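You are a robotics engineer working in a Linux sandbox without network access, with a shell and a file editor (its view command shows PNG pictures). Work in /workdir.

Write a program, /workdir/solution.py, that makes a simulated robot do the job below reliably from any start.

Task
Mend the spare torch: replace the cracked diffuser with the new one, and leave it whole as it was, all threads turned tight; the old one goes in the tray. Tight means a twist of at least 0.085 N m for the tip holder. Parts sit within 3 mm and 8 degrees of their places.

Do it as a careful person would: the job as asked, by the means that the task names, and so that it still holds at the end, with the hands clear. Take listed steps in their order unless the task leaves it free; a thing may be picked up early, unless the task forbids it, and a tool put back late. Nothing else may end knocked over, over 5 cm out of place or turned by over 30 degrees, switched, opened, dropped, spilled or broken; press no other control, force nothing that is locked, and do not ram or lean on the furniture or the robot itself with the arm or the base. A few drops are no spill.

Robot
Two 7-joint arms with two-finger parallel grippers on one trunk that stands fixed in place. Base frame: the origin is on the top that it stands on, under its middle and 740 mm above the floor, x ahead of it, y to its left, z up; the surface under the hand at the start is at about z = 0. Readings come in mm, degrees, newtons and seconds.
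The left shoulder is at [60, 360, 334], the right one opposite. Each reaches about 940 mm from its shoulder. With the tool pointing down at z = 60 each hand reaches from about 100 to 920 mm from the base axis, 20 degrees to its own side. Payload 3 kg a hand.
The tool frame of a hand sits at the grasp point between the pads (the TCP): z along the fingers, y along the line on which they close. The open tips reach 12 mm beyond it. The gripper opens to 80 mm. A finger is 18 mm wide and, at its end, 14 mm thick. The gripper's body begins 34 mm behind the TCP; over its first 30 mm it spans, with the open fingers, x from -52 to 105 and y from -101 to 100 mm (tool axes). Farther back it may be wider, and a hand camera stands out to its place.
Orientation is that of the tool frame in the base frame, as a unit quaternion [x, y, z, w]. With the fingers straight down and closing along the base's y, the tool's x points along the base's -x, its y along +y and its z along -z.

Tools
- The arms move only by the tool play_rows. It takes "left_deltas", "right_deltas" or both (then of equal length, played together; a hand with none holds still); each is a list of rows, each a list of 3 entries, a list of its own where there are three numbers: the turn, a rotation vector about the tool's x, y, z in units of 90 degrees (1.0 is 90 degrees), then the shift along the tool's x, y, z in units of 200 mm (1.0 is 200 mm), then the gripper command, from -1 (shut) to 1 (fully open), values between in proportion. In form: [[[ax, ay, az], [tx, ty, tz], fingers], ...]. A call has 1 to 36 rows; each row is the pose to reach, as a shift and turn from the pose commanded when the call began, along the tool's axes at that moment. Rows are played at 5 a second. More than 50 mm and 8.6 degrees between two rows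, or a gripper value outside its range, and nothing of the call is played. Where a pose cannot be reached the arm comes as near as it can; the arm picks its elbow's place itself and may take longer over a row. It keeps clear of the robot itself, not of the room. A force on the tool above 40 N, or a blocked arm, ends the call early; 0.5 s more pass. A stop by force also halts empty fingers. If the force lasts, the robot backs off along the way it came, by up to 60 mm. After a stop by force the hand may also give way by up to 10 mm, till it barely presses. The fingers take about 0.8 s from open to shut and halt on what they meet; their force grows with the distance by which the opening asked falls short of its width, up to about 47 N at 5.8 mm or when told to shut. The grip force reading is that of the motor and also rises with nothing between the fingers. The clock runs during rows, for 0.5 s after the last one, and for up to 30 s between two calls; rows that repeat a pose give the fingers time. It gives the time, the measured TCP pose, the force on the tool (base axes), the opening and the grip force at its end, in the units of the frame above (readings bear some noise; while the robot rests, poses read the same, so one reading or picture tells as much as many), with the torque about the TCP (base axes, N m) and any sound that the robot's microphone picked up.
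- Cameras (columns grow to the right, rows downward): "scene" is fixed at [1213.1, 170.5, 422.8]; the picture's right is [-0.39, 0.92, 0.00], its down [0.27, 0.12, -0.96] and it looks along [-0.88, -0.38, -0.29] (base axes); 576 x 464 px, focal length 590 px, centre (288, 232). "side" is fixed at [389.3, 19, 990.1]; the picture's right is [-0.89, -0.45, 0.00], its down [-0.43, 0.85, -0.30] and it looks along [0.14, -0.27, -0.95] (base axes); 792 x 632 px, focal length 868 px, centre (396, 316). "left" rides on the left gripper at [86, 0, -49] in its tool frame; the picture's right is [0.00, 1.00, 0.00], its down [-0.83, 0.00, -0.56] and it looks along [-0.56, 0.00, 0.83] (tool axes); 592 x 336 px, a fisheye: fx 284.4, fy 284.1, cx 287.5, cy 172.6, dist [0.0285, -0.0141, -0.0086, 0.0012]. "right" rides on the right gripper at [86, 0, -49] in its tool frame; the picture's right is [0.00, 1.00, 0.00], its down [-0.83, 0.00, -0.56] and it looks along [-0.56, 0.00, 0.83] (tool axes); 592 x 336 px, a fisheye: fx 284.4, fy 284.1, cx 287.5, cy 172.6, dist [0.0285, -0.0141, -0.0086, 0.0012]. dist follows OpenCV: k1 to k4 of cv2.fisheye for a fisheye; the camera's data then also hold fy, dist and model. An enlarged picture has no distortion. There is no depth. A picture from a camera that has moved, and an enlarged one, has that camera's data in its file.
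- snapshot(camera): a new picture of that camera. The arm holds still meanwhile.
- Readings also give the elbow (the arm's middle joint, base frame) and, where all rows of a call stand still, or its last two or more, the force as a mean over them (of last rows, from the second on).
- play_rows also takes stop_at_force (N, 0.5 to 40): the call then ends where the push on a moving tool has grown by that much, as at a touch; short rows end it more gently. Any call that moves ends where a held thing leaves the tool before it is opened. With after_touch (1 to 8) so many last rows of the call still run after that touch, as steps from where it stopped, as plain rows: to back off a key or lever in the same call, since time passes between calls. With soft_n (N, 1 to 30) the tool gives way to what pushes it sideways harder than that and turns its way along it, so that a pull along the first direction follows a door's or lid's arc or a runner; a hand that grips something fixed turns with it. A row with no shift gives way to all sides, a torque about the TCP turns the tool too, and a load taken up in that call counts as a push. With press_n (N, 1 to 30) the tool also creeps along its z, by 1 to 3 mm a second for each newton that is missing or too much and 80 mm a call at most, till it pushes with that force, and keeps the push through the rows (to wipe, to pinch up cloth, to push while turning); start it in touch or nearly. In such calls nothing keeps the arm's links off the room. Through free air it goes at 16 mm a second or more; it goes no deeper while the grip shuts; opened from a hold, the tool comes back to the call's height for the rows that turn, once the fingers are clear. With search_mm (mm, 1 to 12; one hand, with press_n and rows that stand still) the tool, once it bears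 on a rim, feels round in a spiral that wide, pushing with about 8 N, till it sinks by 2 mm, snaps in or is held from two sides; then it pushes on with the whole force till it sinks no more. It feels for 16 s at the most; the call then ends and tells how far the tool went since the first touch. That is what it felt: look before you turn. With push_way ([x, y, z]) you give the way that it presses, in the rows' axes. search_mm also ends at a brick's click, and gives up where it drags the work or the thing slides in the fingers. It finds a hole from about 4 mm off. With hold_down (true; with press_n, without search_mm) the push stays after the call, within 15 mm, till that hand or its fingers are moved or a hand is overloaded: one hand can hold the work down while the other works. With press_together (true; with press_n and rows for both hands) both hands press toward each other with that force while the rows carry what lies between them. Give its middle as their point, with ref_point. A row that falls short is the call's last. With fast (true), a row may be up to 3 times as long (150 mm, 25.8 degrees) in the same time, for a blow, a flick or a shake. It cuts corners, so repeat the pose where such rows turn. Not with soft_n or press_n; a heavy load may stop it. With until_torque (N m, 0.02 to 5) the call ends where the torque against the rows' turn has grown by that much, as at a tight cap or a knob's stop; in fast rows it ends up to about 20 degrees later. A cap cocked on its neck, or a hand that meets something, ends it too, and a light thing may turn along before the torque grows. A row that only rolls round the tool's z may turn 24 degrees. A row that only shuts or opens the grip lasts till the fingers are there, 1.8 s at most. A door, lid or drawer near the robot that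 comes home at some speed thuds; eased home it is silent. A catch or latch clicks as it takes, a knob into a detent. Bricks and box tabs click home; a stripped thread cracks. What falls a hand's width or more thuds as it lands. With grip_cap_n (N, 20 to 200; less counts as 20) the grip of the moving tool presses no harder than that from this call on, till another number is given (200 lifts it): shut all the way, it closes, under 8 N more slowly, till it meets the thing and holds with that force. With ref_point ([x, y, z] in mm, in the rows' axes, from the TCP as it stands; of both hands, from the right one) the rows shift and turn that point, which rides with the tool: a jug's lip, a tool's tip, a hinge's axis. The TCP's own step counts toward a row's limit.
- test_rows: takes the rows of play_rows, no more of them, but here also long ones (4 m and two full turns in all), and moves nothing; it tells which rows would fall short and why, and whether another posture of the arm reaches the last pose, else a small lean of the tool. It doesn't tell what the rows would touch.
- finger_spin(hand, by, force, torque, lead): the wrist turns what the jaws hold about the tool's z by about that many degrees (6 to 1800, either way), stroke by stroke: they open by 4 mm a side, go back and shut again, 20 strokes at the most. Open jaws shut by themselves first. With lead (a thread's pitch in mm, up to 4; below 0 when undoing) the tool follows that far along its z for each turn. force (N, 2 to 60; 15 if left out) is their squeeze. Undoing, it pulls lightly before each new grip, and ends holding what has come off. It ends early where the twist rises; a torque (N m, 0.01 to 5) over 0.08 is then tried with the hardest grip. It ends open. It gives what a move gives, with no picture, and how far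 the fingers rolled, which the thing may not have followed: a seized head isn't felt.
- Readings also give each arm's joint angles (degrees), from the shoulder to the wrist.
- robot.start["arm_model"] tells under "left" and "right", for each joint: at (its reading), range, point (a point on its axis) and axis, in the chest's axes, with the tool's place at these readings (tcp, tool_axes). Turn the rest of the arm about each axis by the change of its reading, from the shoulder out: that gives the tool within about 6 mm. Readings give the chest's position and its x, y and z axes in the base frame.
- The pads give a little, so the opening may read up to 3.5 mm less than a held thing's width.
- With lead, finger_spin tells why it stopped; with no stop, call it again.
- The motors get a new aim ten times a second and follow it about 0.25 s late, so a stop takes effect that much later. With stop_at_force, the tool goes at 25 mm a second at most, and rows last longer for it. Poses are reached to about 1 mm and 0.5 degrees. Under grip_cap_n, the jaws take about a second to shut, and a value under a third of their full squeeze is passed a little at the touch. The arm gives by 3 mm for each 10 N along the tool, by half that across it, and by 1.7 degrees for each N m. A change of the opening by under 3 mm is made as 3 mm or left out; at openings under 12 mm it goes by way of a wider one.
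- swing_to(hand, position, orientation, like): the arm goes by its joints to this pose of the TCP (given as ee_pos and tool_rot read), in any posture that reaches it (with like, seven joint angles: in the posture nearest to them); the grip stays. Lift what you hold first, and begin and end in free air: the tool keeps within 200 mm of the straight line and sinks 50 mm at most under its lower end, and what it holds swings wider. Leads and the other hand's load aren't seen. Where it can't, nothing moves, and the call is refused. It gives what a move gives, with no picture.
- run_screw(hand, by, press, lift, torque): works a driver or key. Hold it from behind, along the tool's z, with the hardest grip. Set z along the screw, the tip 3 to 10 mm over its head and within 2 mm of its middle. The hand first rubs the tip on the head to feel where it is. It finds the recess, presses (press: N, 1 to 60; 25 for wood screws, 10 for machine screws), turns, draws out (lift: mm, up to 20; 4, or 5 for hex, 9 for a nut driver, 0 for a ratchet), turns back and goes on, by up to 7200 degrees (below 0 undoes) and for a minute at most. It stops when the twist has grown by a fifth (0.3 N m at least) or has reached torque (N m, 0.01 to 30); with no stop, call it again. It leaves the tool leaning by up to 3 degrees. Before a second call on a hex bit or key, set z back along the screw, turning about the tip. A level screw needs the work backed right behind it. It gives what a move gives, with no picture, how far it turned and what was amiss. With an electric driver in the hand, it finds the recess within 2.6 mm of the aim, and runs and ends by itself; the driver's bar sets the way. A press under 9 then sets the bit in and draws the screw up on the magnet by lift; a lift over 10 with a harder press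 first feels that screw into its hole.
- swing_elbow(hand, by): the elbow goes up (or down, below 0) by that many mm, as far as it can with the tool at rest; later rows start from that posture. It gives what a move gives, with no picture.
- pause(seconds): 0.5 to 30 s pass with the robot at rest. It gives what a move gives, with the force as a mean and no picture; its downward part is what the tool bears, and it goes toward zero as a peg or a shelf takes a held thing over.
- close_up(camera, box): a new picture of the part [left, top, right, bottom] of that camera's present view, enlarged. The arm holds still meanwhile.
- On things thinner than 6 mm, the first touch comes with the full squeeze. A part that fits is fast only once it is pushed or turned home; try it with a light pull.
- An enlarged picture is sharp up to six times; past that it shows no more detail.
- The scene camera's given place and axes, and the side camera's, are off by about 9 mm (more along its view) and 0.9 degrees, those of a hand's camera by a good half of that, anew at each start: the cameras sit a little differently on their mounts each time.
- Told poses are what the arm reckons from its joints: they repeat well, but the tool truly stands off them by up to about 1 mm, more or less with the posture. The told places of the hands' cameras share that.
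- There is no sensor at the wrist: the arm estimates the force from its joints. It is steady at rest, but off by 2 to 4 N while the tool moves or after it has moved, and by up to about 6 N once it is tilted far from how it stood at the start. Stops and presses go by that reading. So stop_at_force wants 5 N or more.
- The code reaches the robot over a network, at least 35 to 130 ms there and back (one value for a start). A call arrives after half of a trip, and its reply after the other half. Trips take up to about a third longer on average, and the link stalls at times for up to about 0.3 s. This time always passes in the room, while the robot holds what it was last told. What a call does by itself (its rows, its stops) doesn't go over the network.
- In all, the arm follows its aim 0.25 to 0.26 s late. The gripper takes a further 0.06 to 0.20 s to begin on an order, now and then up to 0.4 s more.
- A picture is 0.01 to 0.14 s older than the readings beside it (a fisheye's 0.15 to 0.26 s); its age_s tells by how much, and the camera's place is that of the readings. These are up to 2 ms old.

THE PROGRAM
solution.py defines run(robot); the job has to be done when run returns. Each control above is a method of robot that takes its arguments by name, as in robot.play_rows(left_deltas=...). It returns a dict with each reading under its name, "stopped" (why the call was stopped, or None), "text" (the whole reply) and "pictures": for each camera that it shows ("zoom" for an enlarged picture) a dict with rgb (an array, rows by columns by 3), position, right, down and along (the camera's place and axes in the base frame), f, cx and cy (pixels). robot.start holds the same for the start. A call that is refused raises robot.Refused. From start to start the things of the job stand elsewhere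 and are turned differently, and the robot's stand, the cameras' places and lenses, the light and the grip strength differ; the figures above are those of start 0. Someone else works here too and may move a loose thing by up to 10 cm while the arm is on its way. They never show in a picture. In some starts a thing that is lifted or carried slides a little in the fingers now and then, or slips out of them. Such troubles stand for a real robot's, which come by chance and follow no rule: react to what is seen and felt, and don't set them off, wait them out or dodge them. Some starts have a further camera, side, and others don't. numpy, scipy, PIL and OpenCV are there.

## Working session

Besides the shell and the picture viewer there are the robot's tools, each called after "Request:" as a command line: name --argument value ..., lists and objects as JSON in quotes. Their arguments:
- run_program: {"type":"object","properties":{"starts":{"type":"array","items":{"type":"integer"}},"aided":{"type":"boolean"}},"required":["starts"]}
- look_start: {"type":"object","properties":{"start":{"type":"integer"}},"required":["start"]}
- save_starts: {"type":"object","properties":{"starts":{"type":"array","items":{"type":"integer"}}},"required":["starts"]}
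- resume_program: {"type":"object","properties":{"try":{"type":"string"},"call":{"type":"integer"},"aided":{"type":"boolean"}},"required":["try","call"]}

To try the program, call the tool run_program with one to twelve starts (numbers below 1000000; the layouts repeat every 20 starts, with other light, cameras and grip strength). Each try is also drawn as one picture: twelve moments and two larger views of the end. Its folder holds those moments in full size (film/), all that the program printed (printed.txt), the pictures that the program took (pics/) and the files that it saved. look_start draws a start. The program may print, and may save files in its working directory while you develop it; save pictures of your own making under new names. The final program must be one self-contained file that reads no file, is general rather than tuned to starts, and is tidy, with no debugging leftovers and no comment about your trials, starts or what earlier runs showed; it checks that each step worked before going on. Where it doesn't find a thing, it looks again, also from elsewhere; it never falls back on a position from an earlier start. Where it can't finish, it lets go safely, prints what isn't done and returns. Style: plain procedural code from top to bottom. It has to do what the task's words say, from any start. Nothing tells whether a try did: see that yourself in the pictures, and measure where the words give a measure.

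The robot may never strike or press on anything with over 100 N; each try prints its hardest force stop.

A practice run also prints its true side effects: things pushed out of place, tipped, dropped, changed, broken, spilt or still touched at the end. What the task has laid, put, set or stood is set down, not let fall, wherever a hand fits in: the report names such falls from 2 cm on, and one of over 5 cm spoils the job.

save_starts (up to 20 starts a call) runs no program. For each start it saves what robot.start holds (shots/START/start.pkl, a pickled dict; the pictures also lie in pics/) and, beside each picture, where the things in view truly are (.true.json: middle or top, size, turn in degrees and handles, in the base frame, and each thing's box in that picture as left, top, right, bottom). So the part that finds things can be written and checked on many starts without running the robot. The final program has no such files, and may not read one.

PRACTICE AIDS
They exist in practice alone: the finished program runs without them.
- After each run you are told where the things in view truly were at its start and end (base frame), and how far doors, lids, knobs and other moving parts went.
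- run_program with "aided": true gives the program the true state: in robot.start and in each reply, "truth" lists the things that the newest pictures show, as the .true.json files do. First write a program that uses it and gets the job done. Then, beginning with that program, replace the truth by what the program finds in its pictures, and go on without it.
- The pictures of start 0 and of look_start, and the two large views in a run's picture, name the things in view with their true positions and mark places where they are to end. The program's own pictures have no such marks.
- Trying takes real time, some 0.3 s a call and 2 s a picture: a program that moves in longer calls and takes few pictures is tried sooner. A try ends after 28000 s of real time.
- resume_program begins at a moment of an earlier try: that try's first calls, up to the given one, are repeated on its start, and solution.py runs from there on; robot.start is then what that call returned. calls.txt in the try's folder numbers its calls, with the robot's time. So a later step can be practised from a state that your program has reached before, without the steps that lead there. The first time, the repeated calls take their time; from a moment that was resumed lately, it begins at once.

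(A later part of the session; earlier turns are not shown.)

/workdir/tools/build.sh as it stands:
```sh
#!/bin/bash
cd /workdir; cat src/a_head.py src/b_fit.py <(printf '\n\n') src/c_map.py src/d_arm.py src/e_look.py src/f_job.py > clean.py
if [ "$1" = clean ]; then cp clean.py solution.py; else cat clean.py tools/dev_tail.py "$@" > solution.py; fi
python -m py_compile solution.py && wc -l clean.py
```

```bash
cd /workdir; cat src/e_look.py
```

```text
def park_right_arm(robot):
    """Draws the right hand back and up, out of the left arm's way."""
    frame = Rotation.from_quat(robot.start['right_tool_rot']).as_matrix()
    shift = (np.array([600, -390, 480]) - robot.start['right_ee_pos']) @ frame
    count = int(np.linalg.norm(shift) / 35) + 1
    robot.play_rows(right_deltas=[[[0, 0, 0], (shift * k / count / 200).tolist(), 1] for k in range(1, count + 1)])


def look_for_torch(robot):
    """Looks over the table from high up, from one place after another, till the torch shows."""
    for x, y, yaw in ((450, 80, -90), (450, -80, -90), (620, 60, -90), (400, 200, 0), (500, -200, 0)):
        move(robot, np.array([x, y, 350.]), yaw, 0)
        found = find_torch(snapshot(robot))
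        if found:
            world['plate'], world['torch'] = found
            return
    raise Unfinished('the torch was not found')


def calibrate_camera(robot):
    """Sights the nozzle's mouth from several poses, and solves for the camera's mount and the torch."""
    length, seat = PARTS['nozzle']['length'], PARTS['nozzle']['seat']
    sightings = []
    for yaw, aside, height in ((-90, 0, 250), (-180, 0, 170), (-90, 0, 170), (0, 0, 170),
                               (-90, 40, 180), (-90, -40, 180), (-135, 0, 200), (-45, 0, 200)):
        foot = np.array([*world['torch'], seat])
        move(robot, foot + [aside, 0, height - seat], yaw, 0)
        span = 18 if sightings else 27
        view = close_up(robot, foot + length * UP, span + 14)
        (foot, frame), match = fit_part('mouth', [view], (foot, np.eye(3)), foot + length * UP,
                                        (span, span, 13.5, 0, 0, 0), (1, 1, 1, 1, 1, 0))
        if match > 0.75:
            top = foot + length * frame[:, 2]
            sightings.append((arm['place'], view['tool'], (top - view['eye']) @ view['tool'], frame[:, 2] @ view['tool']))
            world['torch'] = top[:2] if len(sightings) == 1 else world['torch']
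        if len(sightings) == 6:
            break
    if len(sightings) < 5:
        raise Unfinished('the nozzle could not be measured')

    def misses(guess):
        shift, skew, top = guess[:3], turn(guess[3:6]), [*guess[6:], seat + length]
        return np.concatenate([[*(place + tool @ (CAMERA_PLACE + shift + skew @ ray) - top), *(57 * tool @ skew @ axis)[:2]]
                               for place, tool, ray, axis in sightings] + [0.1 * guess[3:6]])

    solved = least_squares(misses, [0, 0, 0, 0, 0, 0, *world['torch']], loss='soft_l1', f_scale=0.5)
    if np.median(abs(solved.fun)) > 0.6:
        raise Unfinished('the sightings of the nozzle do not agree')
    world['mount'], world['torch'] = solved.x[:6], solved.x[6:]
    for part in ('nozzle', 'holder', 'old'):
        world['poses'][part] = (np.array([*world['torch'], PARTS[part]['seat']]), np.eye(3))


def overviews(robot, around):
    """Wide pictures of the table, each from another side."""
    for x, y, yaw in ((-30, 110, -90), (120, -20, -90), (-110, 0, 0), (60, 60, -180), (-120, -60, -90)):
        move(robot, np.array([*arm['place'][:2], max(arm['place'][2], 250)]))
        move(robot, np.array([around[0] + x, around[1] + y, 330]), yaw, 0)
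        yield snapshot(robot)


def survey(robot):
    """Maps the table, and finds the tray and the likeliest place of the new diffuser."""
    views = []
    for view in overviews(robot, world['torch']):
        views.append(view)
        world['plate'] = find_box(view, 'blue', PLATE_TOP, PLATE_SIZE) or world['plate']
        world['tray'] = find_box(view, 'red', 0.7 * TRAY_TOP, TRAY_SIZE) or world['tray']
        if len(views) > 1 and world['tray']:
            break
    else:
        raise Unfinished('the tray was not found')
    world['free'], world['heights'] = map_table(views, world['plate'], world['torch'], world['tray'])
    found = sorted((entry for view in views for entry in part_candidates(view, 'new', world['torch'])),
                   key=lambda entry: entry[0])
    if found:
        world['poses']['new'] = (np.array([*found[0][1], 0]), np.eye(3))


def on_torch(pose):
    return pose[0][2] > 45 and np.linalg.norm(pose[0][:2] - world['torch']) < 12


def standing(pose):
    return pose[1][2, 2] > 0.94


def middle_of(part, pose):
    return pose[0] + PARTS[part]['length'] / 2 * pose[1][:, 2]


def reversed_pose(part, pose):
    return pose[0] + PARTS[part]['length'] * pose[1][:, 2], pose[1] * [-1, 1, -1]


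def floor_at(spot):
    if within(world['tray'], spot, -3):
        return TRAY_FLOOR
    return PLATE_TOP if within(world['plate'], spot) else 0


def look_on_torch(robot, part):
    """The part's likeliest pose on the torch, and how well it matched."""
    facts, spin = PARTS[part], part == 'holder'
    pose = (np.array([*world['torch'], facts['seat'] + 4.5]), np.eye(3))
    arm['opening'] = 2 * facts['radius'] + 18
    travel(robot, np.array([*world['torch'], 175 if part == 'nozzle' else 160]), -90)
    centre = middle_of(part, pose) + 15 * UP * (part == 'nozzle')
    view = close_up(robot, centre, 0.35 * facts['length'] + 16)
    upright, match = fit_part(part, [view], pose, centre, (0, 0, 7.5, 0, 0, 30 * spin), (0.1, 0.1, 1, 0, 0, spin))
    if match < 0.85:
        pose = (pose[0] + 6 * UP, pose[1])
        askew, other = fit_part(part, [view], pose, centre, (3, 3, 13.5, 8, 8, 30 * spin), (1, 1, 1, 1, 1, spin))
        if other > match + 0.1 and on_torch(askew) and askew[0][2] > facts['seat'] - 2:
            return askew, other
    return upright, match * (upright[0][2] > facts['seat'] - 2)


def look_on_table(robot, part, spot):
    """The part's likeliest pose, standing or fallen, near that spot, and how well it matched."""
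    facts, spin, floor = PARTS[part], part == 'holder', floor_at(spot)
    arm['opening'] = 2 * facts['radius'] + 18
    yaw, reach = yaw_choices(spot)[0], 0.55 * facts['length'] + 28
    travel(robot, np.array([*spot, 165]), yaw)
    pose = (np.array([*spot, floor]), np.eye(3))
    centre = middle_of(part, pose)
    views = [close_up(robot, centre, reach)]
    upright, match = fit_part(part, views, pose, centre, (18, 18, 0, 0, 0, 30 * spin), (1, 1, 0, 0, 0, spin))
    if match > 0.75:
        return upright, match
    travel(robot, np.array([*spot, 165]), yaw + 90)
    views.insert(0, close_up(robot, (centre + pose[0]) / 2, reach))
    fallen = fallen_pose(part, views, spot, floor)
    fits = [fit_part(part, views, end, middle_of(part, end), (4.5, 3, 6, 8, 8, 30 * spin), (1, 1, 1, 1, 1, spin))
            for end in (fallen, reversed_pose(part, fallen))]
    fits.append(fit_part(part, views, upright, centre, (9, 9, 12, 0, 0, 30 * spin), (1, 1, 1, 0, 0, spin)))
    return max(fits, key=lambda fit: fit[1])


def look_again(robot, part, pose):
    """The part's pose on the table, measured anew from close by."""
    centre = middle_of(part, pose)
    view = close_up(robot, centre + 15 * UP * (part == 'nozzle' and standing(pose)), 0.4 * PARTS[part]['length'] + 18)
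    if standing(pose):
        pose, match = fit_part(part, [view], pose, centre, (6, 6, 0, 0, 0, 0), (1, 1, 0, 0, 0, part == 'holder'))
    else:
        match = fit_part(part, [view], pose, centre, (0,) * 6, (0.1,) * 6)[1] + 0.15
    if match < FAIR_MATCH:
        raise Setback(f"the {PARTS[part]['name']} is no longer where it was")
    return pose


def open_to_view(spot):
    """Whether the hand can hover over the spot: in reach, clear of the right arm, and not above a tall thing."""
    left, right = np.linalg.norm(spot - [SHOULDER, SHOULDER * [1, -1]], axis=1)
    return left < REACH and right > 260 and clearance(obstacles(torch=False), np.array([[*spot, 50]])) >= 0


def sightings_of(robot, part):
    """Looks for the part: where it was last, then at all that resembles it from several sides."""
    last = world['poses'][part]
    near = world['torch'] if last is None else middle_of(part, last)[:2]
    by_torch = np.linalg.norm(near - world['torch']) < 30
    if last is not None:
        yield look_on_torch(robot, part) if by_torch else look_on_table(robot, part, near)
    world['poses'][part] = None
    known = [middle_of(other, pose)[:2] for other, pose in world['poses'].items()
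             if pose is not None and not on_torch(pose)]
    for view in overviews(robot, world['torch']):
        spots = [spot for rank, spot in part_candidates(view, part, near) if rank < 650 and open_to_view(spot)
                 and all(np.linalg.norm(spot - other) > 15 for other in known)]
        for spot in spots[:3]:
            try:
                yield look_on_table(robot, part, spot)
            except Setback as setback:
                recover(robot, setback)
    yield look_on_torch(robot, part)


def locate(robot, part):
    """The part's pose, from the first clear sighting or else from the best one."""
    pose, match = None, FAIR_MATCH
    for sighting in sightings_of(robot, part):
        if sighting[1] > match:
            pose, match = sighting
        if match > CLEAR_MATCH:
            break
    if pose is None:
        raise Unfinished(f"the {PARTS[part]['name']} was not found")
    world['poses'][part] = pose
    return pose


def look_in_hand(robot):
    """Measures how the held part sits in the fingers, and tells how far its foot has moved."""
    part, (foot, frame) = arm['holds'], arm['grip']
    length, spin = PARTS[part]['length'], part == 'holder'
    view = close_up(robot, arm['place'] + arm['frame'] @ (foot + min(0.4 * length, 30) * frame[:, 2]), 0.4 * length + 22)
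    tool, place = view['tool'], arm['place']
    pose = (place + tool @ foot, tool @ frame)
    slide = min(0.55 * length, 27)
    best, match = fit_part(part, [view], pose, place, (0, 1.5, slide, 0, 0, 30 * spin), (0.1, 1, 1, 0.2, 0, spin))
    if match < 0.8:
        turned, other = fit_part(part, [view], pose, place, (4.5, 0, slide, 0, 32, 16 * spin), (1, 1, 1, 0.3, 1, spin))
        if other > match + 0.08:
            best, match = turned, other
    if match < 0.4:
        return np.inf
    arm['grip'] = ((best[0] - place) @ tool, tool.T @ best[1])
    return np.linalg.norm(arm['grip'][0] - foot)
```

```bash
cd /workdir; cat src/f_job.py
```

```text
def held_pose():
    foot, frame = arm['grip']
    return arm['place'] + arm['frame'] @ foot, arm['frame'] @ frame


def lean_in_hand(axis):
    """The hand's tilt that stands a part with this axis (in tool axes) upright."""
    return np.degrees(np.arctan2(axis[0], -axis[2]))


def off_the_floor(place, tilt):
    """The place, raised as far as the finger tips need at that tilt."""
    fingers = 12 * np.cos(np.radians(tilt)) + 9 * abs(np.sin(np.radians(tilt)))
    return np.array([*place[:2], max(place[2], floor_at(place[:2]) + fingers + 1.5)])


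def grasp_choices(part, pose):
    """Ways to take the part, each as (cost, width, place, yaw, tilt, pose once gripped).

    Where there is little room the hand may lean, or close askew on a lying part, which turns it square.
    """
    facts, choices = PARTS[part], []
    if standing(pose):
        place = pose[0] + facts['grips'][0] * pose[1][:, 2]
        flats = np.degrees(np.arctan2(pose[1][1, 0], pose[1][0, 0]))
        yaws = yaw_choices(place, flats, 60) if part == 'holder' else yaw_choices(place)
        for yaw, tilt in itertools.product(yaws, (0,) if on_torch(pose) else (0, -15, 20, 40)):
            cost = 0.02 * abs(yaw + 90) + (14 + 0.1 * abs(tilt)) * (tilt != 0)
            choices.append((cost, 2 * facts['radius'], off_the_floor(place, tilt), yaw, tilt, pose))
        return choices
    ends = (pose, reversed_pose(part, pose)) if part in ('old', 'new') else (pose,)
    tilts, skews = (40, 30, 20, 0, -10, -20), (0, -20, 20, -35, 35, -48, 48)
    for (foot, frame), grip, tilt, skew in itertools.product(ends, facts['grips'][1:], tilts, skews):
        axis, level = frame[:, 2], unit(frame[:, 2] * [1, 1, 0])
        middle = foot + grip * axis
        place = off_the_floor(middle, tilt)
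        place -= (place - middle) @ axis / (level @ axis) * level
        swing = turn(skew * UP)
        width = (2 * facts['radius'] + 26 * abs(swing[0, 1])) / swing[0, 0]
        for yaw in yaw_choices(place, np.degrees(np.arctan2(axis[1], axis[0])) + skew, 180):
            lean = tilt if part == 'old' else lean_in_hand(swing @ axis @ attitude(yaw, tilt))
            cost = 0.2 * (abs(lean) + abs(skew) + abs(grip - facts['grips'][1])) + 12 * (skew != 0)
            cost += 20 * (not -72 < lean < 93)
            choices.append((cost, width, place, yaw, tilt, (middle + swing @ (foot - middle), swing @ frame)))
    return choices


def times_tried(place, yaw, tilt):
    return sum(np.linalg.norm([*place, yaw, tilt] - tried) < 8 for tried in world['tried'])


def plan_grasps(part, pose):
    """The grasps as (cost, room, opening, place, yaw, tilt, pose once gripped), the roomiest untried one first."""
    maps, plans = obstacles(without=part, torch=not on_torch(pose)), []
    for (cost, width, place, yaw, tilt, gripped), spare in itertools.product(grasp_choices(part, pose), (18, 8)):
        opening = min(round(width + spare), 80)
        room = clearance(maps, hand_points(opening) @ attitude(yaw, tilt).T + place + 0.1 * UP)
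        cost += 20 * times_tried(place, yaw, tilt) - min(room, 16) + 60 * (room < 0) - 0.7 * spare
        plans.append((cost, room, opening, place, yaw, tilt, gripped))
    return sorted(plans, key=lambda plan: plan[0])


def rake_out(robot, part, pose):
    """Rolls or drags a lying part toward the open, with one finger of the open hand pressed on its top."""
    radius, maps = PARTS[part]['radius'], obstacles(without=part)
    goal = parking_spot(part) + 120 * unit(world['torch'] - world['plate'][0])
    line = pose[0] + PARTS[part]['length'] * np.array([[0.5], [0.3], [0.7], [0.1], [0.9]]) * pose[1][:, 2]
    ways = sorted(turn(np.arange(0, 360, 20)[:, None] * UP)[:, :, 0],
                  key=lambda way: way[:2] @ unit(line[0, :2] - goal) * 25
                  - 2 * min(clearance(maps, line + 25 * way - (radius - 3) * UP), 12))
    for way, point in itertools.product(ways[:9], line):
        tip, plans = point - 12 * way + (radius + 11) * UP, []
        for yaw, tilt, finger in itertools.product(yaw_choices(tip), (0, -11), (-47, 47)):
            frame = attitude(yaw, tilt)
            path = tip - finger * frame[:, 1] + np.linspace(0, 45, 4)[:, None, None] * way
            plans.append((clearance(maps, np.vstack(hand_points(80) @ frame.T + path)), path[0, 0], yaw, tilt))
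        room, place, yaw, tilt = max(plans, key=lambda plan: plan[0])
        if room >= 0 and not times_tried(tip, 0, 0):
            world['tried'].append(np.array([*tip, 0, 0]))
            set_fingers(robot, 80)
            travel(robot, place + 25 * UP, yaw, tilt)
            if lower(robot, place, 8, 2) < 5:
                play(robot, path_rows(arm['place'] + 45 * way, yaw, tilt, np.linspace(0, 1, 16)), press_n=6)
                world['poses'][part] = (pose[0] + 25 * way, pose[1])
            raise Setback(f"the {PARTS[part]['name']} lay too tight to be gripped")


def reach_for(robot, part, pose):
    """Brings the open fingers round the part, with a last look on the way. Gives its pose once gripped.

    A grasp that fails on the way stays on the list of tried ones.
    """
    for looks_left in (3, 2, 1, 0):
        plan = next(plan for plan in plan_grasps(part, pose) if reachable(robot, *plan[3:6]))
        if plan[1] < 0 and abs(pose[1][2, 2]) < 0.3:
            rake_out(robot, part, pose)
        arm['opening'], place, yaw, tilt, gripped = plan[2:]
        world['tried'].append(np.array([*place, yaw, tilt]))
        top = max(pose[0][2], pose[0][2] + PARTS[part]['length'] * pose[1][2, 2]) + 25 * (not standing(pose))
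        travel(robot, np.array([*place[:2], top + 28]), yaw, tilt)
        seen = pose if on_torch(pose) else look_again(robot, part, pose)
        moved = np.linalg.norm(middle_of(part, seen) - middle_of(part, pose))
        pose = world['poses'][part] = seen
        if moved < 1.2 or not looks_left:
            break
        world['tried'].pop()
    if lower(robot, place, 0, 4) > 4:
        raise Setback(f"the fingers met something on the way to the {PARTS[part]['name']}")
    world['tried'].pop()
    return pose if standing(pose) else gripped


def take_hold(robot, part, pose):
    """Shuts the fingers on the part, checks its width, and notes how it sits between them."""
    facts = PARTS[part]
    set_fingers(robot, 0, grip_cap_n=facts['squeeze'])
    if not -4.5 < arm['gap'] - 2 * facts['radius'] < 1.5:
        raise Setback(f"the fingers did not close on the {facts['name']}")
    foot, axis = (pose[0] - arm['place']) @ arm['frame'], pose[1][:, 2] @ arm['frame']
    arm['grip'] = (foot * [1, 0, 1], turn([0, 180 - lean_in_hand(axis), 0]))
    arm['holds'], arm['snapped'] = part, False


def release(robot):
    """Eases the push, opens the fingers and rises clear of the part."""
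    part, pose = arm['holds'], held_pose()
    arm['holds'], world['poses'][part] = None, pose
    play(robot, [row(shift=1.5 * UP @ arm['frame'])])
    set_fingers(robot, arm['gap'] + 16)
    move(robot, np.array([*arm['place'][:2], max(arm['place'][2], pose[0][2] + PARTS[part]['length']) + 25]), step=8)


def unscrew(robot):
    """Turns the tip holder till it is off its thread and still held."""
    for _ in range(6):
        reply = note(robot.finger_spin(hand='left', by=-1800, force=30, lead=-THREAD_LEAD))
        if 'come off' in str(reply['stopped']):
            return np.array([*world['torch'], arm['place'][2] - PARTS['holder']['grips'][0]]), np.eye(3)
    raise Setback('the tip holder did not come off its thread')


def pick_up(robot, part, pose):
    """Takes the part from where it is, and lifts it clear."""
    pose = reach_for(robot, part, pose)
    if part == 'holder' and on_torch(pose):
        pose = unscrew(robot)
    take_hold(robot, part, pose)
    rise = max(PARTS[part]['over'] + 28 - pose[0][2], 10) if on_torch(pose) else 28
    move(robot, arm['place'] + rise * UP, step=6)
    look_in_hand(robot)


def parking_spot(part):
    """Free mat near the torch, with room for the hand to work round this part and the others."""
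    room = distance_to(~world['free'])
    from_torch = np.linalg.norm(GRID - world['torch'], axis=-1)
    score = np.minimum(room, 75) - 0.25 * from_torch - 500 * ((room < 35) | (from_torch < 80))
    others = [(middle_of(other, pose)[:2], 145 if 'nozzle' in (part, other) else 80)
              for other, pose in world['poses'].items() if other != part and pose is not None and not on_torch(pose)]
    others += [(world['tray'][0], 145)] + [(spot, 60) for spot in world['blocked']]
    for spot, distance in others:
        score -= 2 * np.maximum(distance - np.linalg.norm(GRID - spot, axis=-1), 0)
    return GRID.reshape(-1, 2)[score.argmax()]


def tray_middle(robot):
    """Looks at the tray from above, and follows it if it has been moved."""
    for height in (130, 300, 130, 380, 130):
        spot = world['tray'][0]
        travel(robot, np.array([*spot, height]), yaw_choices(spot)[0])
        tray = find_box(snapshot(robot), 'red', 0.7 * TRAY_TOP, TRAY_SIZE)
        world['tray'] = tray or world['tray']
        if tray and np.linalg.norm(tray[0] - spot) < 12:
            return tray[0]
    raise Unfinished('the tray was not found again')


def plan_set_down(robot, spot):
    """The hand's pose that rests the held part on the spot: upright, or else as squarely as there is room for."""
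    part, (foot, frame) = arm['holds'], arm['grip']
    rim = PARTS[part]['radius'] * turn(np.arange(0, 360, 30)[:, None] * UP)[:, :, 0]
    body = foot + np.vstack([rim, rim + PARTS[part]['length'] * UP]) @ frame.T
    maps, points, floor = obstacles(), hand_points(arm['gap'] + 16), floor_at(spot)
    lean = lean_in_hand(frame[:, 2])
    for tilt in (lean, *np.linspace((lean + 45) % 90 - 45, 0, 4)):
        tilt, plans = tilt * (abs(tilt) > 2), []
        part_depth, hand_depth = (-(cloud @ attitude(0, tilt)[2]).min() for cloud in (body, points))
        for yaw in yaw_choices(spot):
            frame = attitude(yaw, tilt)
            place = np.array([*(spot - (frame @ body.mean(0))[:2]), floor + max(part_depth, hand_depth)])
            room = clearance(maps, points @ frame.T + place + (1.6 if floor else 0.1) * UP)
            plans.append((0.02 * abs(yaw + 90) - min(room, 16), room, place, yaw))
        for _, room, place, yaw in sorted(plans, key=lambda plan: plan[0]):
            if tilt == 0 or room >= 0 and hand_depth < part_depth + 1.5 and reachable(robot, place, yaw, tilt):
                return place, yaw, tilt


def set_down(robot, spot):
    """Carries the held part to the spot, lowers it till it rests there, and lets go."""
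    for _ in range(4):
        place, yaw, tilt = plan_set_down(robot, spot)
        travel(robot, place + 28 * UP, yaw, tilt)
        if look_in_hand(robot) < 2:
            break
    if lower(robot, place, 6, 2) > 5 and len(world['blocked']) < 3:
        look_in_hand(robot)
        if arm['place'][2] > plan_set_down(robot, spot)[0][2] + 5:
            world['blocked'].append(spot)
            raise Setback('something is in the way of setting the part down')
    world['blocked'].clear()
    release(robot)


def plan_insertion(robot):
    """The hand's pose that holds the part upright where it first rests on the torch."""
    facts, (foot, frame) = PARTS[arm['holds']], arm['grip']
    lean = lean_in_hand(frame[:, 2])
    tilt = lean * (abs(lean) > 1.5)
    maps, points, plans = obstacles(torch=False), hand_points(arm['gap'] + 16), []
    for yaw in yaw_choices(world['torch']):
        place = np.array([*world['torch'], facts['rest']]) - attitude(yaw, tilt) @ foot
        room = clearance(maps, points @ attitude(yaw, tilt).T + place)
        if abs(tilt) < 12 or abs(tilt) < 93 and room >= 4:
            plans.append((0.05 * abs(yaw - np.interp(tilt, (-40, -12, 12, 40), (-135, -90, -90, 15))) - min(room, 16), place, yaw))
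    for _, place, yaw in sorted(plans, key=lambda plan: plan[0]):
        if reachable(robot, place, yaw, tilt):
            return place, yaw, tilt
    raise Setback(f"the {facts['name']} cannot be held upright over the torch with this grip")


def insert(robot):
    """Carries the held part over the torch and lowers it till it rests on its axis."""
    part = arm['holds']
    facts = PARTS[part]
    depth = facts['over'] - facts['rest']
    for _ in range(4):
        place, yaw, tilt = plan_insertion(robot)
        travel(robot, place + (depth + 28) * UP, yaw, tilt)
        if look_in_hand(robot) < 1:
            break
    move(robot, place + (depth + 6) * UP, yaw, tilt, step=8)
    for attempt in range(4):
        move(robot, place - 3 * UP, yaw, tilt, step=2 if part == 'nozzle' else 1.5, stop_at_force=7)
        if arm['place'][2] < place[2] + 2 and (attempt or part != 'holder'):
            break
        play(robot, [row()] * 3, press_n=8, search_mm=4, push_way=(-UP @ arm['frame']).tolist())
        place[:2] = arm['place'][:2]
        if arm['place'][2] < place[2] + 2:
            break
    look_in_hand(robot)
    foot = held_pose()[0]
    if foot[2] > facts['rest'] + (2 if part == 'holder' else 8) or np.linalg.norm(foot[:2] - world['torch']) > 4:
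        raise Setback(f"the {facts['name']} did not go onto the torch")


def push_home(robot):
    """Pushes the held nozzle down, harder step by step, and tells whether it snapped in or bore a firm push."""
    start, depth, force = arm['place'][2], 0, 0
    while not arm['snapped'] and force < 26 and depth < 24:
        reply = play(robot, [row(shift=(0, 0, 2))])
        if reply['stopped']:
            return True
        depth, force = depth + 2, np.linalg.norm(reply['left_wrist_force'])
    play(robot, [row(shift=(0, 0, start - arm['place'][2] - depth))] * 2)
    return arm['snapped'] or force >= 26


def screw_down(robot):
    """Turns the tip holder down its thread till it bears on the diffuser."""
    if arm['holds']:
        world['poses']['holder'], arm['holds'] = held_pose(), None
    for _ in range(3):
        if note(robot.finger_spin(hand='left', by=1800, force=30, lead=THREAD_LEAD, torque=0.15))['stopped']:
            break
    set_fingers(robot, 32)
    move(robot, arm['place'] + 45 * UP, step=8)


def tighten(robot, pose):
    """Turns the seated tip holder by its flats till its corners pry the jaws apart.

    That takes well over the twist asked for, and the capped grip keeps it from stripping the thread.
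    """
    reach_for(robot, 'holder', pose)
    set_fingers(robot, 0, grip_cap_n=40)
    narrowest, tight = arm['gap'], False
    for _ in range(22):
        play(robot, [row(rotation=(0, 0, 4))] * 2)
        narrowest = min(narrowest, arm['gap'])
        tight = 12 < narrowest < 14.3 and arm['gap'] > narrowest + 0.5
        if tight:
            break
    set_fingers(robot, 32)
    move(robot, arm['place'] + 45 * UP, step=8)
    return tight


def recover(robot, setback):
    """After a setback: opens fingers that hold nothing, and rises clear."""
    print(f'Setback: {setback}.')
    try:
        note(robot.pause(seconds=1))
        if arm['holds']:
            move(robot, arm['place'] + 30 * UP, step=6)
            look_in_hand(robot)
            return
    except Setback as further:
        print(f'Setback: {further}.')
    if not arm['holds']:
        set_fingers(robot, max(arm['opening'], arm['gap'] + 10 * (arm['opening'] == 0)))
        play(robot, [row(shift=d * UP @ arm['frame']) for d in range(6, 37, 6)])


def take_off(robot, part):
    """Gets the part off the torch: the cracked diffuser into the tray, the others onto the mat."""
    laid = False
    for attempt in range(10):
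        try:
            if not arm['holds']:
                pose = locate(robot, part)
                in_tray = within(world['tray'], middle_of(part, pose)[:2], -6) and (laid or attempt > 5)
                if not on_torch(pose) and (in_tray or part != 'old'):
                    return
                laid = False
                pick_up(robot, part, pose)
            set_down(robot, tray_middle(robot) if part == 'old' else parking_spot(part))
            laid = True
        except Setback as setback:
            recover(robot, setback)
    raise Unfinished(f"the {PARTS[part]['name']} could not be taken off and set down")


def put_on(robot, part):
    """Gets the part onto the torch and home: the diffuser seated, the holder tight, the nozzle snapped."""
    facts, fast, stuck, misses = PARTS[part], False, 0, 0
    for _ in range(24):
        try:
            if arm['holds'] and misses > 1:
                set_down(robot, parking_spot(part))
            if arm['holds']:
                insert(robot)
            else:
                pose, misses = locate(robot, part), 0
                height = pose[0][2] if on_torch(pose) and pose[1][2, 2] > 0.99 else np.inf
                seated = height < facts['seat'] + (1.2 if part == 'holder' else 2.4)
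                if seated and (fast or part == 'new'):
                    return
                if seated and part == 'holder':
                    fast = tighten(robot, pose)
                    continue
                if part != 'new' and height < facts['rest'] + 2.5 and stuck < 2:
                    stuck += 1
                    take_hold(robot, part, reach_for(robot, part, pose))
                else:
                    stuck, fast = 0, False
                    pick_up(robot, part, pose)
                    insert(robot)
            square = abs(arm['tilt asked']) < 4 and abs(arm['grip'][0][2] - facts['grips'][0]) < 4
            if part == 'holder' and square:
                screw_down(robot)
                continue
            if part == 'nozzle':
                fast = arm['snapped'] or square and push_home(robot)
            release(robot)
        except Setback as setback:
            misses += 1
            recover(robot, setback)
    raise Unfinished(f"the {facts['name']} could not be put on")


def stand_clear(robot):
    """Sets down whatever is still held, and lifts the open hand well above the work."""
    for _ in range(5):
        try:
            if arm['holds']:
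                set_down(robot, parking_spot(arm['holds']))
            set_fingers(robot, max(arm['gap'] + 16, 32))
            move(robot, np.array([*arm['place'][:2], max(arm['place'][2], 300)]), step=15)
            return
        except Setback as setback:
            recover(robot, setback)


def run(robot):
    arm.update({'holds': None, 'grip': None, 'opening': 80.0, 'tilt asked': 0, 'snapped': False})
    world.update(mount=np.zeros(6), tray=None, poses=dict.fromkeys(('nozzle', 'holder', 'old', 'new')), blocked=[], tried=[])
    note(robot.start)
    steps = [('find the torch', look_for_torch), ('measure the torch', calibrate_camera), ('survey the table', survey),
             ('find the new diffuser', locate, 'new'),
             ('pull off the gas nozzle', take_off, 'nozzle'), ('unscrew the tip holder', take_off, 'holder'),
             ('lay the cracked diffuser in the tray', take_off, 'old'), ('seat the new diffuser', put_on, 'new'),
             ('screw the tip holder tight', put_on, 'holder'), ('snap the gas nozzle on', put_on, 'nozzle')]
    try:
        park_right_arm(robot)
        while steps:
            _, action, *parts = steps[0]
            action(robot, *parts)
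            steps.pop(0)
    except (Unfinished, Setback, robot.Refused) as trouble:
        print(f'Stopped: {trouble}.')
    try:
        stand_clear(robot)
    except robot.Refused as trouble:
        print(f'The hand could not be drawn back: {trouble}')
    print('Not done: ' + ', '.join(step[0] for step in steps) + '.' if steps else 'The torch is mended.')
```

```bash
cd /workdir; cat tools/dev_tail.py tools/x_cycle.py tools/x_p.py tools/lg.sh; ls runs | tail -30
```

```text
# ---------------- development hooks ----------------
import pickle, time as _time, traceback
np.set_printoptions(precision=2, suppress=True, linewidth=220)
_log=open('log.txt','w'); _n={'pic':0,'call':0,'t':0,'truth':{}}
def _say(*a): print(*a,file=_log,flush=True)
class _Proxy:
    def __init__(s,r): s._r=r; s.start=r.start; s.Refused=r.Refused
    def __getattr__(s,name):
        f=getattr(s._r,name)
        def call(**kw):
            if '_HOOK' in globals(): _HOOK(s._r,name,kw)
            r=f(**kw); _n['call']+=1
            for t in r.get('truth',[]): _n['truth'][t['name']]=t
            o={k:v for k,v in kw.items() if 'deltas' not in k and k not in('hand','box','camera')}
            extra=[l for l in r['text'].split('\n') if l and not l.startswith(('left_','right_','t:','chest','left joints allow','stops so far','stopped in','right joints allow'))]
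            if 'left_ee_pos' in r and name!='pause':
                R=Rotation.from_quat(r['left_tool_rot']).as_matrix(); _n['t']=r['t']
                _say(f"  #{_n['call']} {name} t={r['t']} p={r['left_ee_pos']} yaw={np.degrees(np.arctan2(-R[0,1],R[1,1])):.1f} z={R[:2,2]*57.3} F={r['left_wrist_force']} Tz={r['left_wrist_torque'][2]} o={r['left_opening']} g={r['left_finger_force']} q={np.array(r['left_joint angles']).round().astype(int).tolist()}",o or '',str(r['stopped'] or '')[:110],[e[:160] for e in extra] or '')
            elif name=='test_rows': _say('  test',r['text'][:400].replace('\n',' | '))
            elif name=='pause' and extra: _say('  pause',extra)
            return r
        return call
def _trace(name):
    f=globals()[name]
    def g(*a,**k):
        _say(f"> {name}",[x for x in a[1:] if isinstance(x,str)],f"t={_n['t']} call={_n['call']}")
        r=f(*a,**k)
        if name in('locate',): _say('< locate',a[1],r[0],r[1][:,2])
        if name=='look_in_hand': _say('< in hand',arm['grip'][0],'lean %.1f moved %.1f'%(lean_in_hand(arm['grip'][1][:,2]),r))
        if name=='calibrate_camera': _say('< mount',world['mount'],world['torch'])
        if name=='tighten': _say('< tight',r)
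        if name=='survey': pickle.dump(world,open('world.pkl','wb'))
        return r
    globals()[name]=g
for _f in 'locate look_in_hand calibrate_camera survey pick_up set_down insert push_home screw_down tighten recover take_off put_on release'.split(): _trace(_f)
_fit=fit_part
def fit_part(part,views,pose,pivot,spans,freedom):
    t=_time.process_time(); r=_fit(part,views,pose,pivot,spans,freedom); _n['pic']+=1
    v=views[0]; im=v['rgb'].copy(); P,N,vis=outline(part,r[0][0][None],r[0][1][None],v['eye'])
    for u in project(v,P[0][vis[0]]):
        if abs(u).max()<5000: cv2.circle(im,(int(u[0]*16),int(u[1]*16)),24,(0,255,255),-1,cv2.LINE_AA,4)
    cv2.imwrite(f"f{_n['pic']:03d}_{part}.jpg",im[...,::-1])
    pickle.dump((part,[{**w,'rgb':cv2.imencode('.png',w['rgb'])[1]} for w in views],pose,pivot,spans,freedom,r),open(f"f{_n['pic']:03d}_{part}.pkl",'wb'))
    _say(f"   fit{_n['pic']:03d} {part} {tuple(spans)} -> {r[0][0]} ax {r[0][1][:2,2]*57.3} spin {np.degrees(np.arctan2(r[0][1][1,0],r[0][1][0,0]))%60:.1f} match {r[1]:.2f} ({_time.process_time()-t:.1f}s)")
    return r
_snap=snapshot
def snapshot(robot):
    v=_snap(robot); _n['pic']+=1; pickle.dump(v,open(f"f{_n['pic']:03d}_wide.pkl",'wb')); cv2.imwrite(f"f{_n['pic']:03d}_wide.jpg",v['rgb'][...,::-1]); _say(f"   wide{_n['pic']:03d}"); return v
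_run=run
def run(robot):
    try: _run(_Proxy(robot))
    except Exception: _say(traceback.format_exc()); raise

# practice: cycle one part off and on with the fingers opened on the way
_C={'at':None,'n':0}
def _HOOK(r,name,kw):
    if name=='play_rows' and arm.get('holds') and _C['at'] is not None and 'left_deltas' in kw and len(kw)==1:
        rows=kw['left_deltas']
        if np.linalg.norm(rows[-1][1])*200<8: return
        if _C['n']==_C['at']:
            k=int(_C['rng'].integers(int(len(rows)*0.75) if _C['n']==0 else 0,len(rows))); last=rows[k]
            op=(arm['gap']+9)/40-1
            kw['left_deltas']=rows[:k+1]+[[last[0],last[1],op]]*3+[[last[0],last[1],-1]]*5
            _C['at']=None; _say(f"  PRACTICE DROP of {arm['holds']} call {_C['n']} row {k}/{len(rows)}")
        _C['n']+=1
def _run(robot):
    arm.update({'holds': None, 'grip': None, 'opening': 80.0, 'tilt asked': 0, 'snapped': False})
    world.update(mount=np.zeros(6), tray=None, poses=dict.fromkeys(('nozzle', 'holder', 'old', 'new')), blocked=[], tried=[])
    note(robot.start); _C['rng']=rng=np.random.default_rng(int(robot.start['pictures']['left']['rgb'].sum()))
    park_right_arm(robot); look_for_torch(robot); calibrate_camera(robot); survey(robot); locate(robot,'new')
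    try:
        for part in _BEFORE: take_off(robot,part)
        for k in range(_CYCLES):
            _C.update(at=int(rng.choice([0,1,1,1,1,2])),n=0); t0=_n['t']
            take_off(robot,_PART); p=world['poses'][_PART]
            print(f'cycle {k}: off at',middle_of(_PART,p).round(),'axis',p[1][:,2].round(2))
            put_on(robot,_PART); world['tried'].clear()
            print(f'cycle {k}: on, {_n["t"]-t0:.0f} s, truth',_n['truth'].get(_TRUE,{}).get('centre'))
    except (Unfinished,Setback) as e: print('FAILED',e)
    stand_clear(robot)
_BEFORE,_PART,_TRUE,_CYCLES=(),'nozzle','gas nozzle',4
#!/bin/bash
# lg.sh run from-pattern count
awk -v pat="$2" '$0~pat{f=1} f' /workdir/runs/$1/log.txt | sed 's/ q=\[[^]]*\]//; s/.push_way.: \[[^]]*\]//; s/; the commanded pose[^[]*//; s/ (left hand)//; s/the force on the tool changed by as much as was asked/TOUCH/; s/play_rows //; s/ Tz=[^ ]*//; s/{.stop_at_force.: \(.\)}/saf\1/' | cut -c1-${4:-210} | head -${3:-60}
020_start11
020_start30
020_start5
020_start8
020_start9
021_start0
021_start11
021_start15
021_start30
021_start5
021_start9
022_start15
023_start15
024_start11
024_start15
024_start30
024_start5
024_start8
024_start9
025_start11
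025_start15
025_start30
025_start5
025_start9
026_start15
026_start17
026_start2
026_start30
026_start5
026_start9
```

```bash
cd /workdir; echo "_BEFORE,_PART,_TRUE,_CYCLES=('nozzle',),'holder','tip holder',3" > tools/x_p.py; tools/build.sh tools/x_cycle.py tools/x_p.py
```

```text
1183 clean.py
```

Request:
run_program --starts '[1,6,12,15,19,23]' --aided true

```text
start 1: the program ran to its end; ended at 1578 s after 405 calls; force stops 0; side effects: none; picture: runs/027_start1/film.png
truly, at the start (base frame, mm): diffuser middle [292.0, -87.0, 12.0], turned -5.0 degrees; tip holder middle [425.0, -90.0, 116.0], turned -180.0 degrees; gas nozzle middle [425.0, -90.0, 96.0], turned -180.0 degrees; scrap tray top [655.0, -40.0, 4.0], turned -180.0 degrees; leaflet middle [495.0, -313.0, 133.0], turned 179.0 degrees
truly, at the end (base frame, mm): diffuser middle [290.0, -84.0, 12.0], turned -5.0 degrees; tip holder middle [299.0, -97.0, 6.0], turned -141.0 degrees; gas nozzle middle [426.0, 25.0, 42.0], turned -180.0 degrees; cracked diffuser middle [425.0, -90.0, 84.0], turned 180.0 degrees; scrap tray top [655.0, -40.0, 4.0], turned -180.0 degrees; leaflet middle [495.0, -313.0, 133.0], turned 179.0 degrees; tray middle [655.0, -40.0, 12.0], turned -180.0 degrees
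Setback: the tip holder slipped out of the fingers.
cycle 0: off at [ 401. -105.   30.] axis [0. 0. 1.]
Setback: the tip holder is no longer where it was.
cycle 0: on, 500 s, truth [425.0, -90.0, 116.0]
cycle 1: off at [ 338. -152.   20.] axis [0. 0. 1.]
cycle 1: on, 342 s, truth [425.0, -90.0, 116.0]
Setback: the tip holder slipped out of the fingers.
FAILED the tip holder was not found

start 6: the program ran to its end; ended at 1756 s after 786 calls; force stops 1, the hardest at 40 N; side effects: none; picture: runs/027_start6/film.png
truly, at the start (base frame, mm): diffuser middle [392.0, 81.0, 12.0], turned -175.0 degrees; tip holder middle [425.0, -90.0, 116.0], turned -180.0 degrees; gas nozzle middle [425.0, -90.0, 96.0], turned -180.0 degrees; scrap tray top [655.0, -40.0, 4.0], turned -180.0 degrees; leaflet middle [387.0, -353.0, 133.0], turned 177.0 degrees
truly, at the end (base frame, mm): diffuser middle [392.0, 81.0, 12.0], turned -175.0 degrees; tip holder middle [434.0, -58.0, 28.0], turned 69.0 degrees; gas nozzle middle [317.0, -97.0, 42.0], turned 150.0 degrees; cracked diffuser middle [425.0, -90.0, 84.0], turned 175.0 degrees; scrap tray top [655.0, -40.0, 4.0], turned -180.0 degrees; leaflet middle [387.0, -353.0, 133.0], turned 177.0 degrees; tray middle [655.0, -40.0, 12.0], turned -180.0 degrees
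Setback: the tip holder slipped out of the fingers.
cycle 0: off at [458.  26.  20.] axis [0. 0. 1.]
cycle 0: on, 382 s, truth [425.0, -90.0, 116.0]
Setback: the tip holder slipped out of the fingers.
cycle 1: off at [434. -56.  30.] axis [0. 0. 1.]
Setback: the fingers met something on the way to the tip holder.
Setback: the fingers met something on the way to the tip holder.
Setback: the fingers met something on the way to the tip holder.
Setback: the fingers met something on the way to the tip holder.
Setback: the fingers met something on the way to the tip holder.
Setback: the fingers met something on the way to the tip holder.
Setback: the fingers met something on the way to the tip holder.
Setback: the fingers met something on the way to the tip holder.
Setback: the fingers met something on the way to the tip holder.
Setback: the fingers met something on the way to the tip holder.
Setback: the fingers met something on the way to the tip holder.
Setback: the fingers met something on the way to the tip holder.
Setback: the fingers met something on the way to the tip holder.
Setback: the fingers met something on the way to the tip holder.
Setback: the hand met something on its way down.
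Setback: the fingers met something on the way to the tip holder.
Setback: the fingers met something on the way to the tip holder.
Setback: the fingers met something on the way to the tip holder.
Setback: the fingers met something on the way to the tip holder.
Setback: the fingers met something on the way to the tip holder.
Setback: the fingers met something on the way to the tip holder.
Setback: the fingers met something on the way to the tip holder.
Setback: the hand met something on its way down.
Setback: the fingers met something on the way to the tip holder.
FAILED the tip holder could not be put on

start 12: the program ran to its end; ended at 2259 s after 803 calls; force stops 2, the hardest at 40 N; side effects: none; picture: runs/027_start12/film.png
truly, at the start (base frame, mm): diffuser middle [465.0, -208.0, 12.0], turned -171.0 degrees; tip holder middle [425.0, -90.0, 116.0], turned -180.0 degrees; gas nozzle middle [425.0, -90.0, 96.0], turned -180.0 degrees; scrap tray top [655.0, -40.0, 4.0], turned -180.0 degrees; leaflet middle [513.0, -363.0, 133.0], turned -177.0 degrees
truly, at the end (base frame, mm): diffuser middle [465.0, -208.0, 12.0], turned -171.0 degrees; tip holder middle [425.0, -61.0, 28.0], turned -50.0 degrees; gas nozzle middle [318.0, -91.0, 42.0], turned 135.0 degrees; cracked diffuser middle [425.0, -90.0, 84.0], turned -169.0 degrees; scrap tray top [655.0, -40.0, 4.0], turned -180.0 degrees; tray middle [655.0, -40.0, 12.0], turned -180.0 degrees; leaflet middle [513.0, -363.0, 133.0], turned -177.0 degrees
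Setback: the tip holder slipped out of the fingers.
cycle 0: off at [425. -60.  30.] axis [0. 0. 1.]
Setback: the fingers met something on the way to the tip holder.
Setback: the fingers met something on the way to the tip holder.
Setback: the fingers met something on the way to the tip holder.
Setback: the fingers met something on the way to the tip holder.
Setback: the fingers met something on the way to the tip holder.
Setback: the fingers met something on the way to the tip holder.
Setback: the hand met something on its way down.
Setback: the fingers met something on the way to the tip holder.
Setback: the fingers met something on the way to the tip holder.
Setback: the hand met something on its way down.
Setback: the hand met something on its way down.
Setback: the fingers met something on the way to the tip holder.
Setback: the hand met something on its way down.
Setback: the fingers met something on the way to the tip holder.
Setback: the hand met something on its way down.
Setback: the fingers met something on the way to the tip holder.
Setback: the hand met something on its way down.
Setback: the hand met something on its way down.
Setback: the hand met something on its way down.
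Setback: the hand met something on its way down.
Setback: the hand met something on its way down.
Setback: the hand met something on its way down.
Setback: the fingers met something on the way to the tip holder.
Setback: the hand met something on its way down.
FAILED the tip holder could not be put on

start 15: the program ran to its end; ended at 1375 s after 353 calls; force stops 0; side effects: none; picture: runs/027_start15/film.png
truly, at the start (base frame, mm): diffuser middle [340.0, -126.0, 12.0], turned 117.0 degrees; tip holder middle [425.0, -140.0, 116.0], turned -180.0 degrees; gas nozzle middle [425.0, -140.0, 96.0], turned -180.0 degrees; scrap tray top [655.0, -90.0, 4.0], turned -180.0 degrees; leaflet middle [521.0, -346.0, 133.0], turned -178.0 degrees
truly, at the end (base frame, mm): diffuser middle [340.0, -126.0, 12.0], turned 117.0 degrees; tip holder middle [425.0, -140.0, 116.0], turned -145.0 degrees; gas nozzle middle [445.0, -24.0, 42.0], turned 180.0 degrees; cracked diffuser middle [425.0, -140.0, 84.0], turned 179.0 degrees; scrap tray top [655.0, -90.0, 4.0], turned -180.0 degrees; leaflet middle [521.0, -346.0, 133.0], turned -178.0 degrees; tray middle [655.0, -90.0, 12.0], turned -180.0 degrees
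Setback: the tip holder slipped out of the fingers.
cycle 0: off at [285. -27.   5.] axis [-0.6   0.79 -0.15]
cycle 0: on, 525 s, truth [425.0, -140.0, 116.0]
Setback: the tip holder slipped out of the fingers.
cycle 1: off at [302. -50.  20.] axis [0. 0. 1.]
cycle 1: on, 380 s, truth [425.0, -140.0, 116.0]
Setback: the tip holder slipped out of the fingers.
cycle 2: off at [302. -50.  20.] axis [0. 0. 1.]
cycle 2: on, 372 s, truth [425.0, -140.0, 116.0]

start 19: the program ran to its end; ended at 1182 s after 308 calls; force stops 1, the hardest at 40 N; side effects: none; picture: runs/027_start19/film.png
truly, at the start (base frame, mm): diffuser middle [304.0, -95.0, 12.0], turned -133.0 degrees; tip holder middle [475.0, -40.0, 116.0], turned -180.0 degrees; gas nozzle middle [475.0, -40.0, 96.0], turned -180.0 degrees; scrap tray top [705.0, 10.0, 4.0], turned -180.0 degrees; leaflet middle [569.0, -282.0, 133.0], turned 178.0 degrees; tray middle [705.0, 10.0, 12.0], turned -180.0 degrees; wax tin middle [850.0, -130.0, 10.0], turned -180.0 degrees
truly, at the end (base frame, mm): diffuser middle [304.0, -95.0, 12.0], turned -133.0 degrees; tip holder middle [475.0, -40.0, 116.0], turned 34.0 degrees; gas nozzle middle [476.0, 76.0, 42.0], turned -180.0 degrees; cracked diffuser middle [475.0, -40.0, 84.0], turned 160.0 degrees; scrap tray top [705.0, 10.0, 4.0], turned -180.0 degrees; leaflet middle [569.0, -282.0, 133.0], turned 178.0 degrees; tray middle [705.0, 10.0, 12.0], turned -180.0 degrees
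Setback: the tip holder slipped out of the fingers.
cycle 0: off at [368. -40.  20.] axis [0. 0. 1.]
cycle 0: on, 377 s, truth [475.0, -40.0, 116.0]
Setback: the tip holder slipped out of the fingers.
cycle 1: off at [367. -40.  20.] axis [0. 0. 1.]
cycle 1: on, 371 s, truth [475.0, -40.0, 116.0]
Setback: the hand did not get where it was sent.
cycle 2: off at [368. -40.  20.] axis [0. 0. 1.]
cycle 2: on, 336 s, truth [475.0, -40.0, 116.0]

start 23: the program ran to its end; ended at 873 s after 428 calls; force stops 1, the hardest at 40 N; side effects: none; picture: runs/027_start23/film.png
truly, at the start (base frame, mm): diffuser middle [509.0, -228.0, 12.0], turned 17.0 degrees; tip holder middle [425.0, -40.0, 116.0], turned -180.0 degrees; gas nozzle middle [425.0, -40.0, 96.0], turned -180.0 degrees; scrap tray top [655.0, 10.0, 4.0], turned -180.0 degrees; leaflet middle [511.0, -379.0, 133.0], turned 175.0 degrees; tray middle [655.0, 10.0, 12.0], turned -180.0 degrees; ladybird middle [799.0, 56.0, 10.0], turned -100.0 degrees; mouse middle [802.0, -39.0, 11.0], turned -95.0 degrees; wax tin middle [800.0, -130.0, 10.0], turned 180.0 degrees; napkin ring middle [890.0, 61.0, 10.0], turned -180.0 degrees
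truly, at the end (base frame, mm): diffuser middle [509.0, -228.0, 12.0], turned 17.0 degrees; tip holder middle [426.0, -7.0, 28.0], turned -53.0 degrees; gas nozzle middle [318.0, -40.0, 42.0], turned 135.0 degrees; cracked diffuser middle [425.0, -40.0, 84.0], turned 179.0 degrees; scrap tray top [655.0, 10.0, 4.0], turned -180.0 degrees; tray middle [655.0, 10.0, 12.0], turned -180.0 degrees; leaflet middle [511.0, -379.0, 133.0], turned 175.0 degrees
Setback: the tip holder slipped out of the fingers.
cycle 0: off at [426.  -6.  30.] axis [0. 0. 1.]
Setback: the tip holder is no longer where it was.
Setback: the fingers met something on the way to the tip holder.
Setback: the tip holder is no longer where it was.
Setback: the fingers met something on the way to the tip holder.
Setback: the tip holder is no longer where it was.
Setback: the fingers met something on the way to the tip holder.
Setback: the tip holder is no longer where it was.
Setback: the tip holder is no longer where it was.
Setback: the fingers met something on the way to the tip holder.
Setback: the fingers met something on the way to the tip holder.
Setback: the tip holder is no longer where it was.
Setback: the fingers met something on the way to the tip holder.
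Setback: the hand met something on its way down.
Setback: the tip holder is no longer where it was.
Setback: the tip holder is no longer where it was.
Setback: the fingers met something on the way to the tip holder.
Setback: the fingers met something on the way to the tip holder.
Setback: the hand met something on its way down.
Setback: the fingers met something on the way to the tip holder.
Setback: the hand met something on its way down.
Setback: the hand met something on its way down.
Setback: the fingers met something on the way to the tip holder.
Setback: the tip holder is no longer where it was.
Setback: the fingers met something on the way to the tip holder.
FAILED the tip holder could not be put on
```

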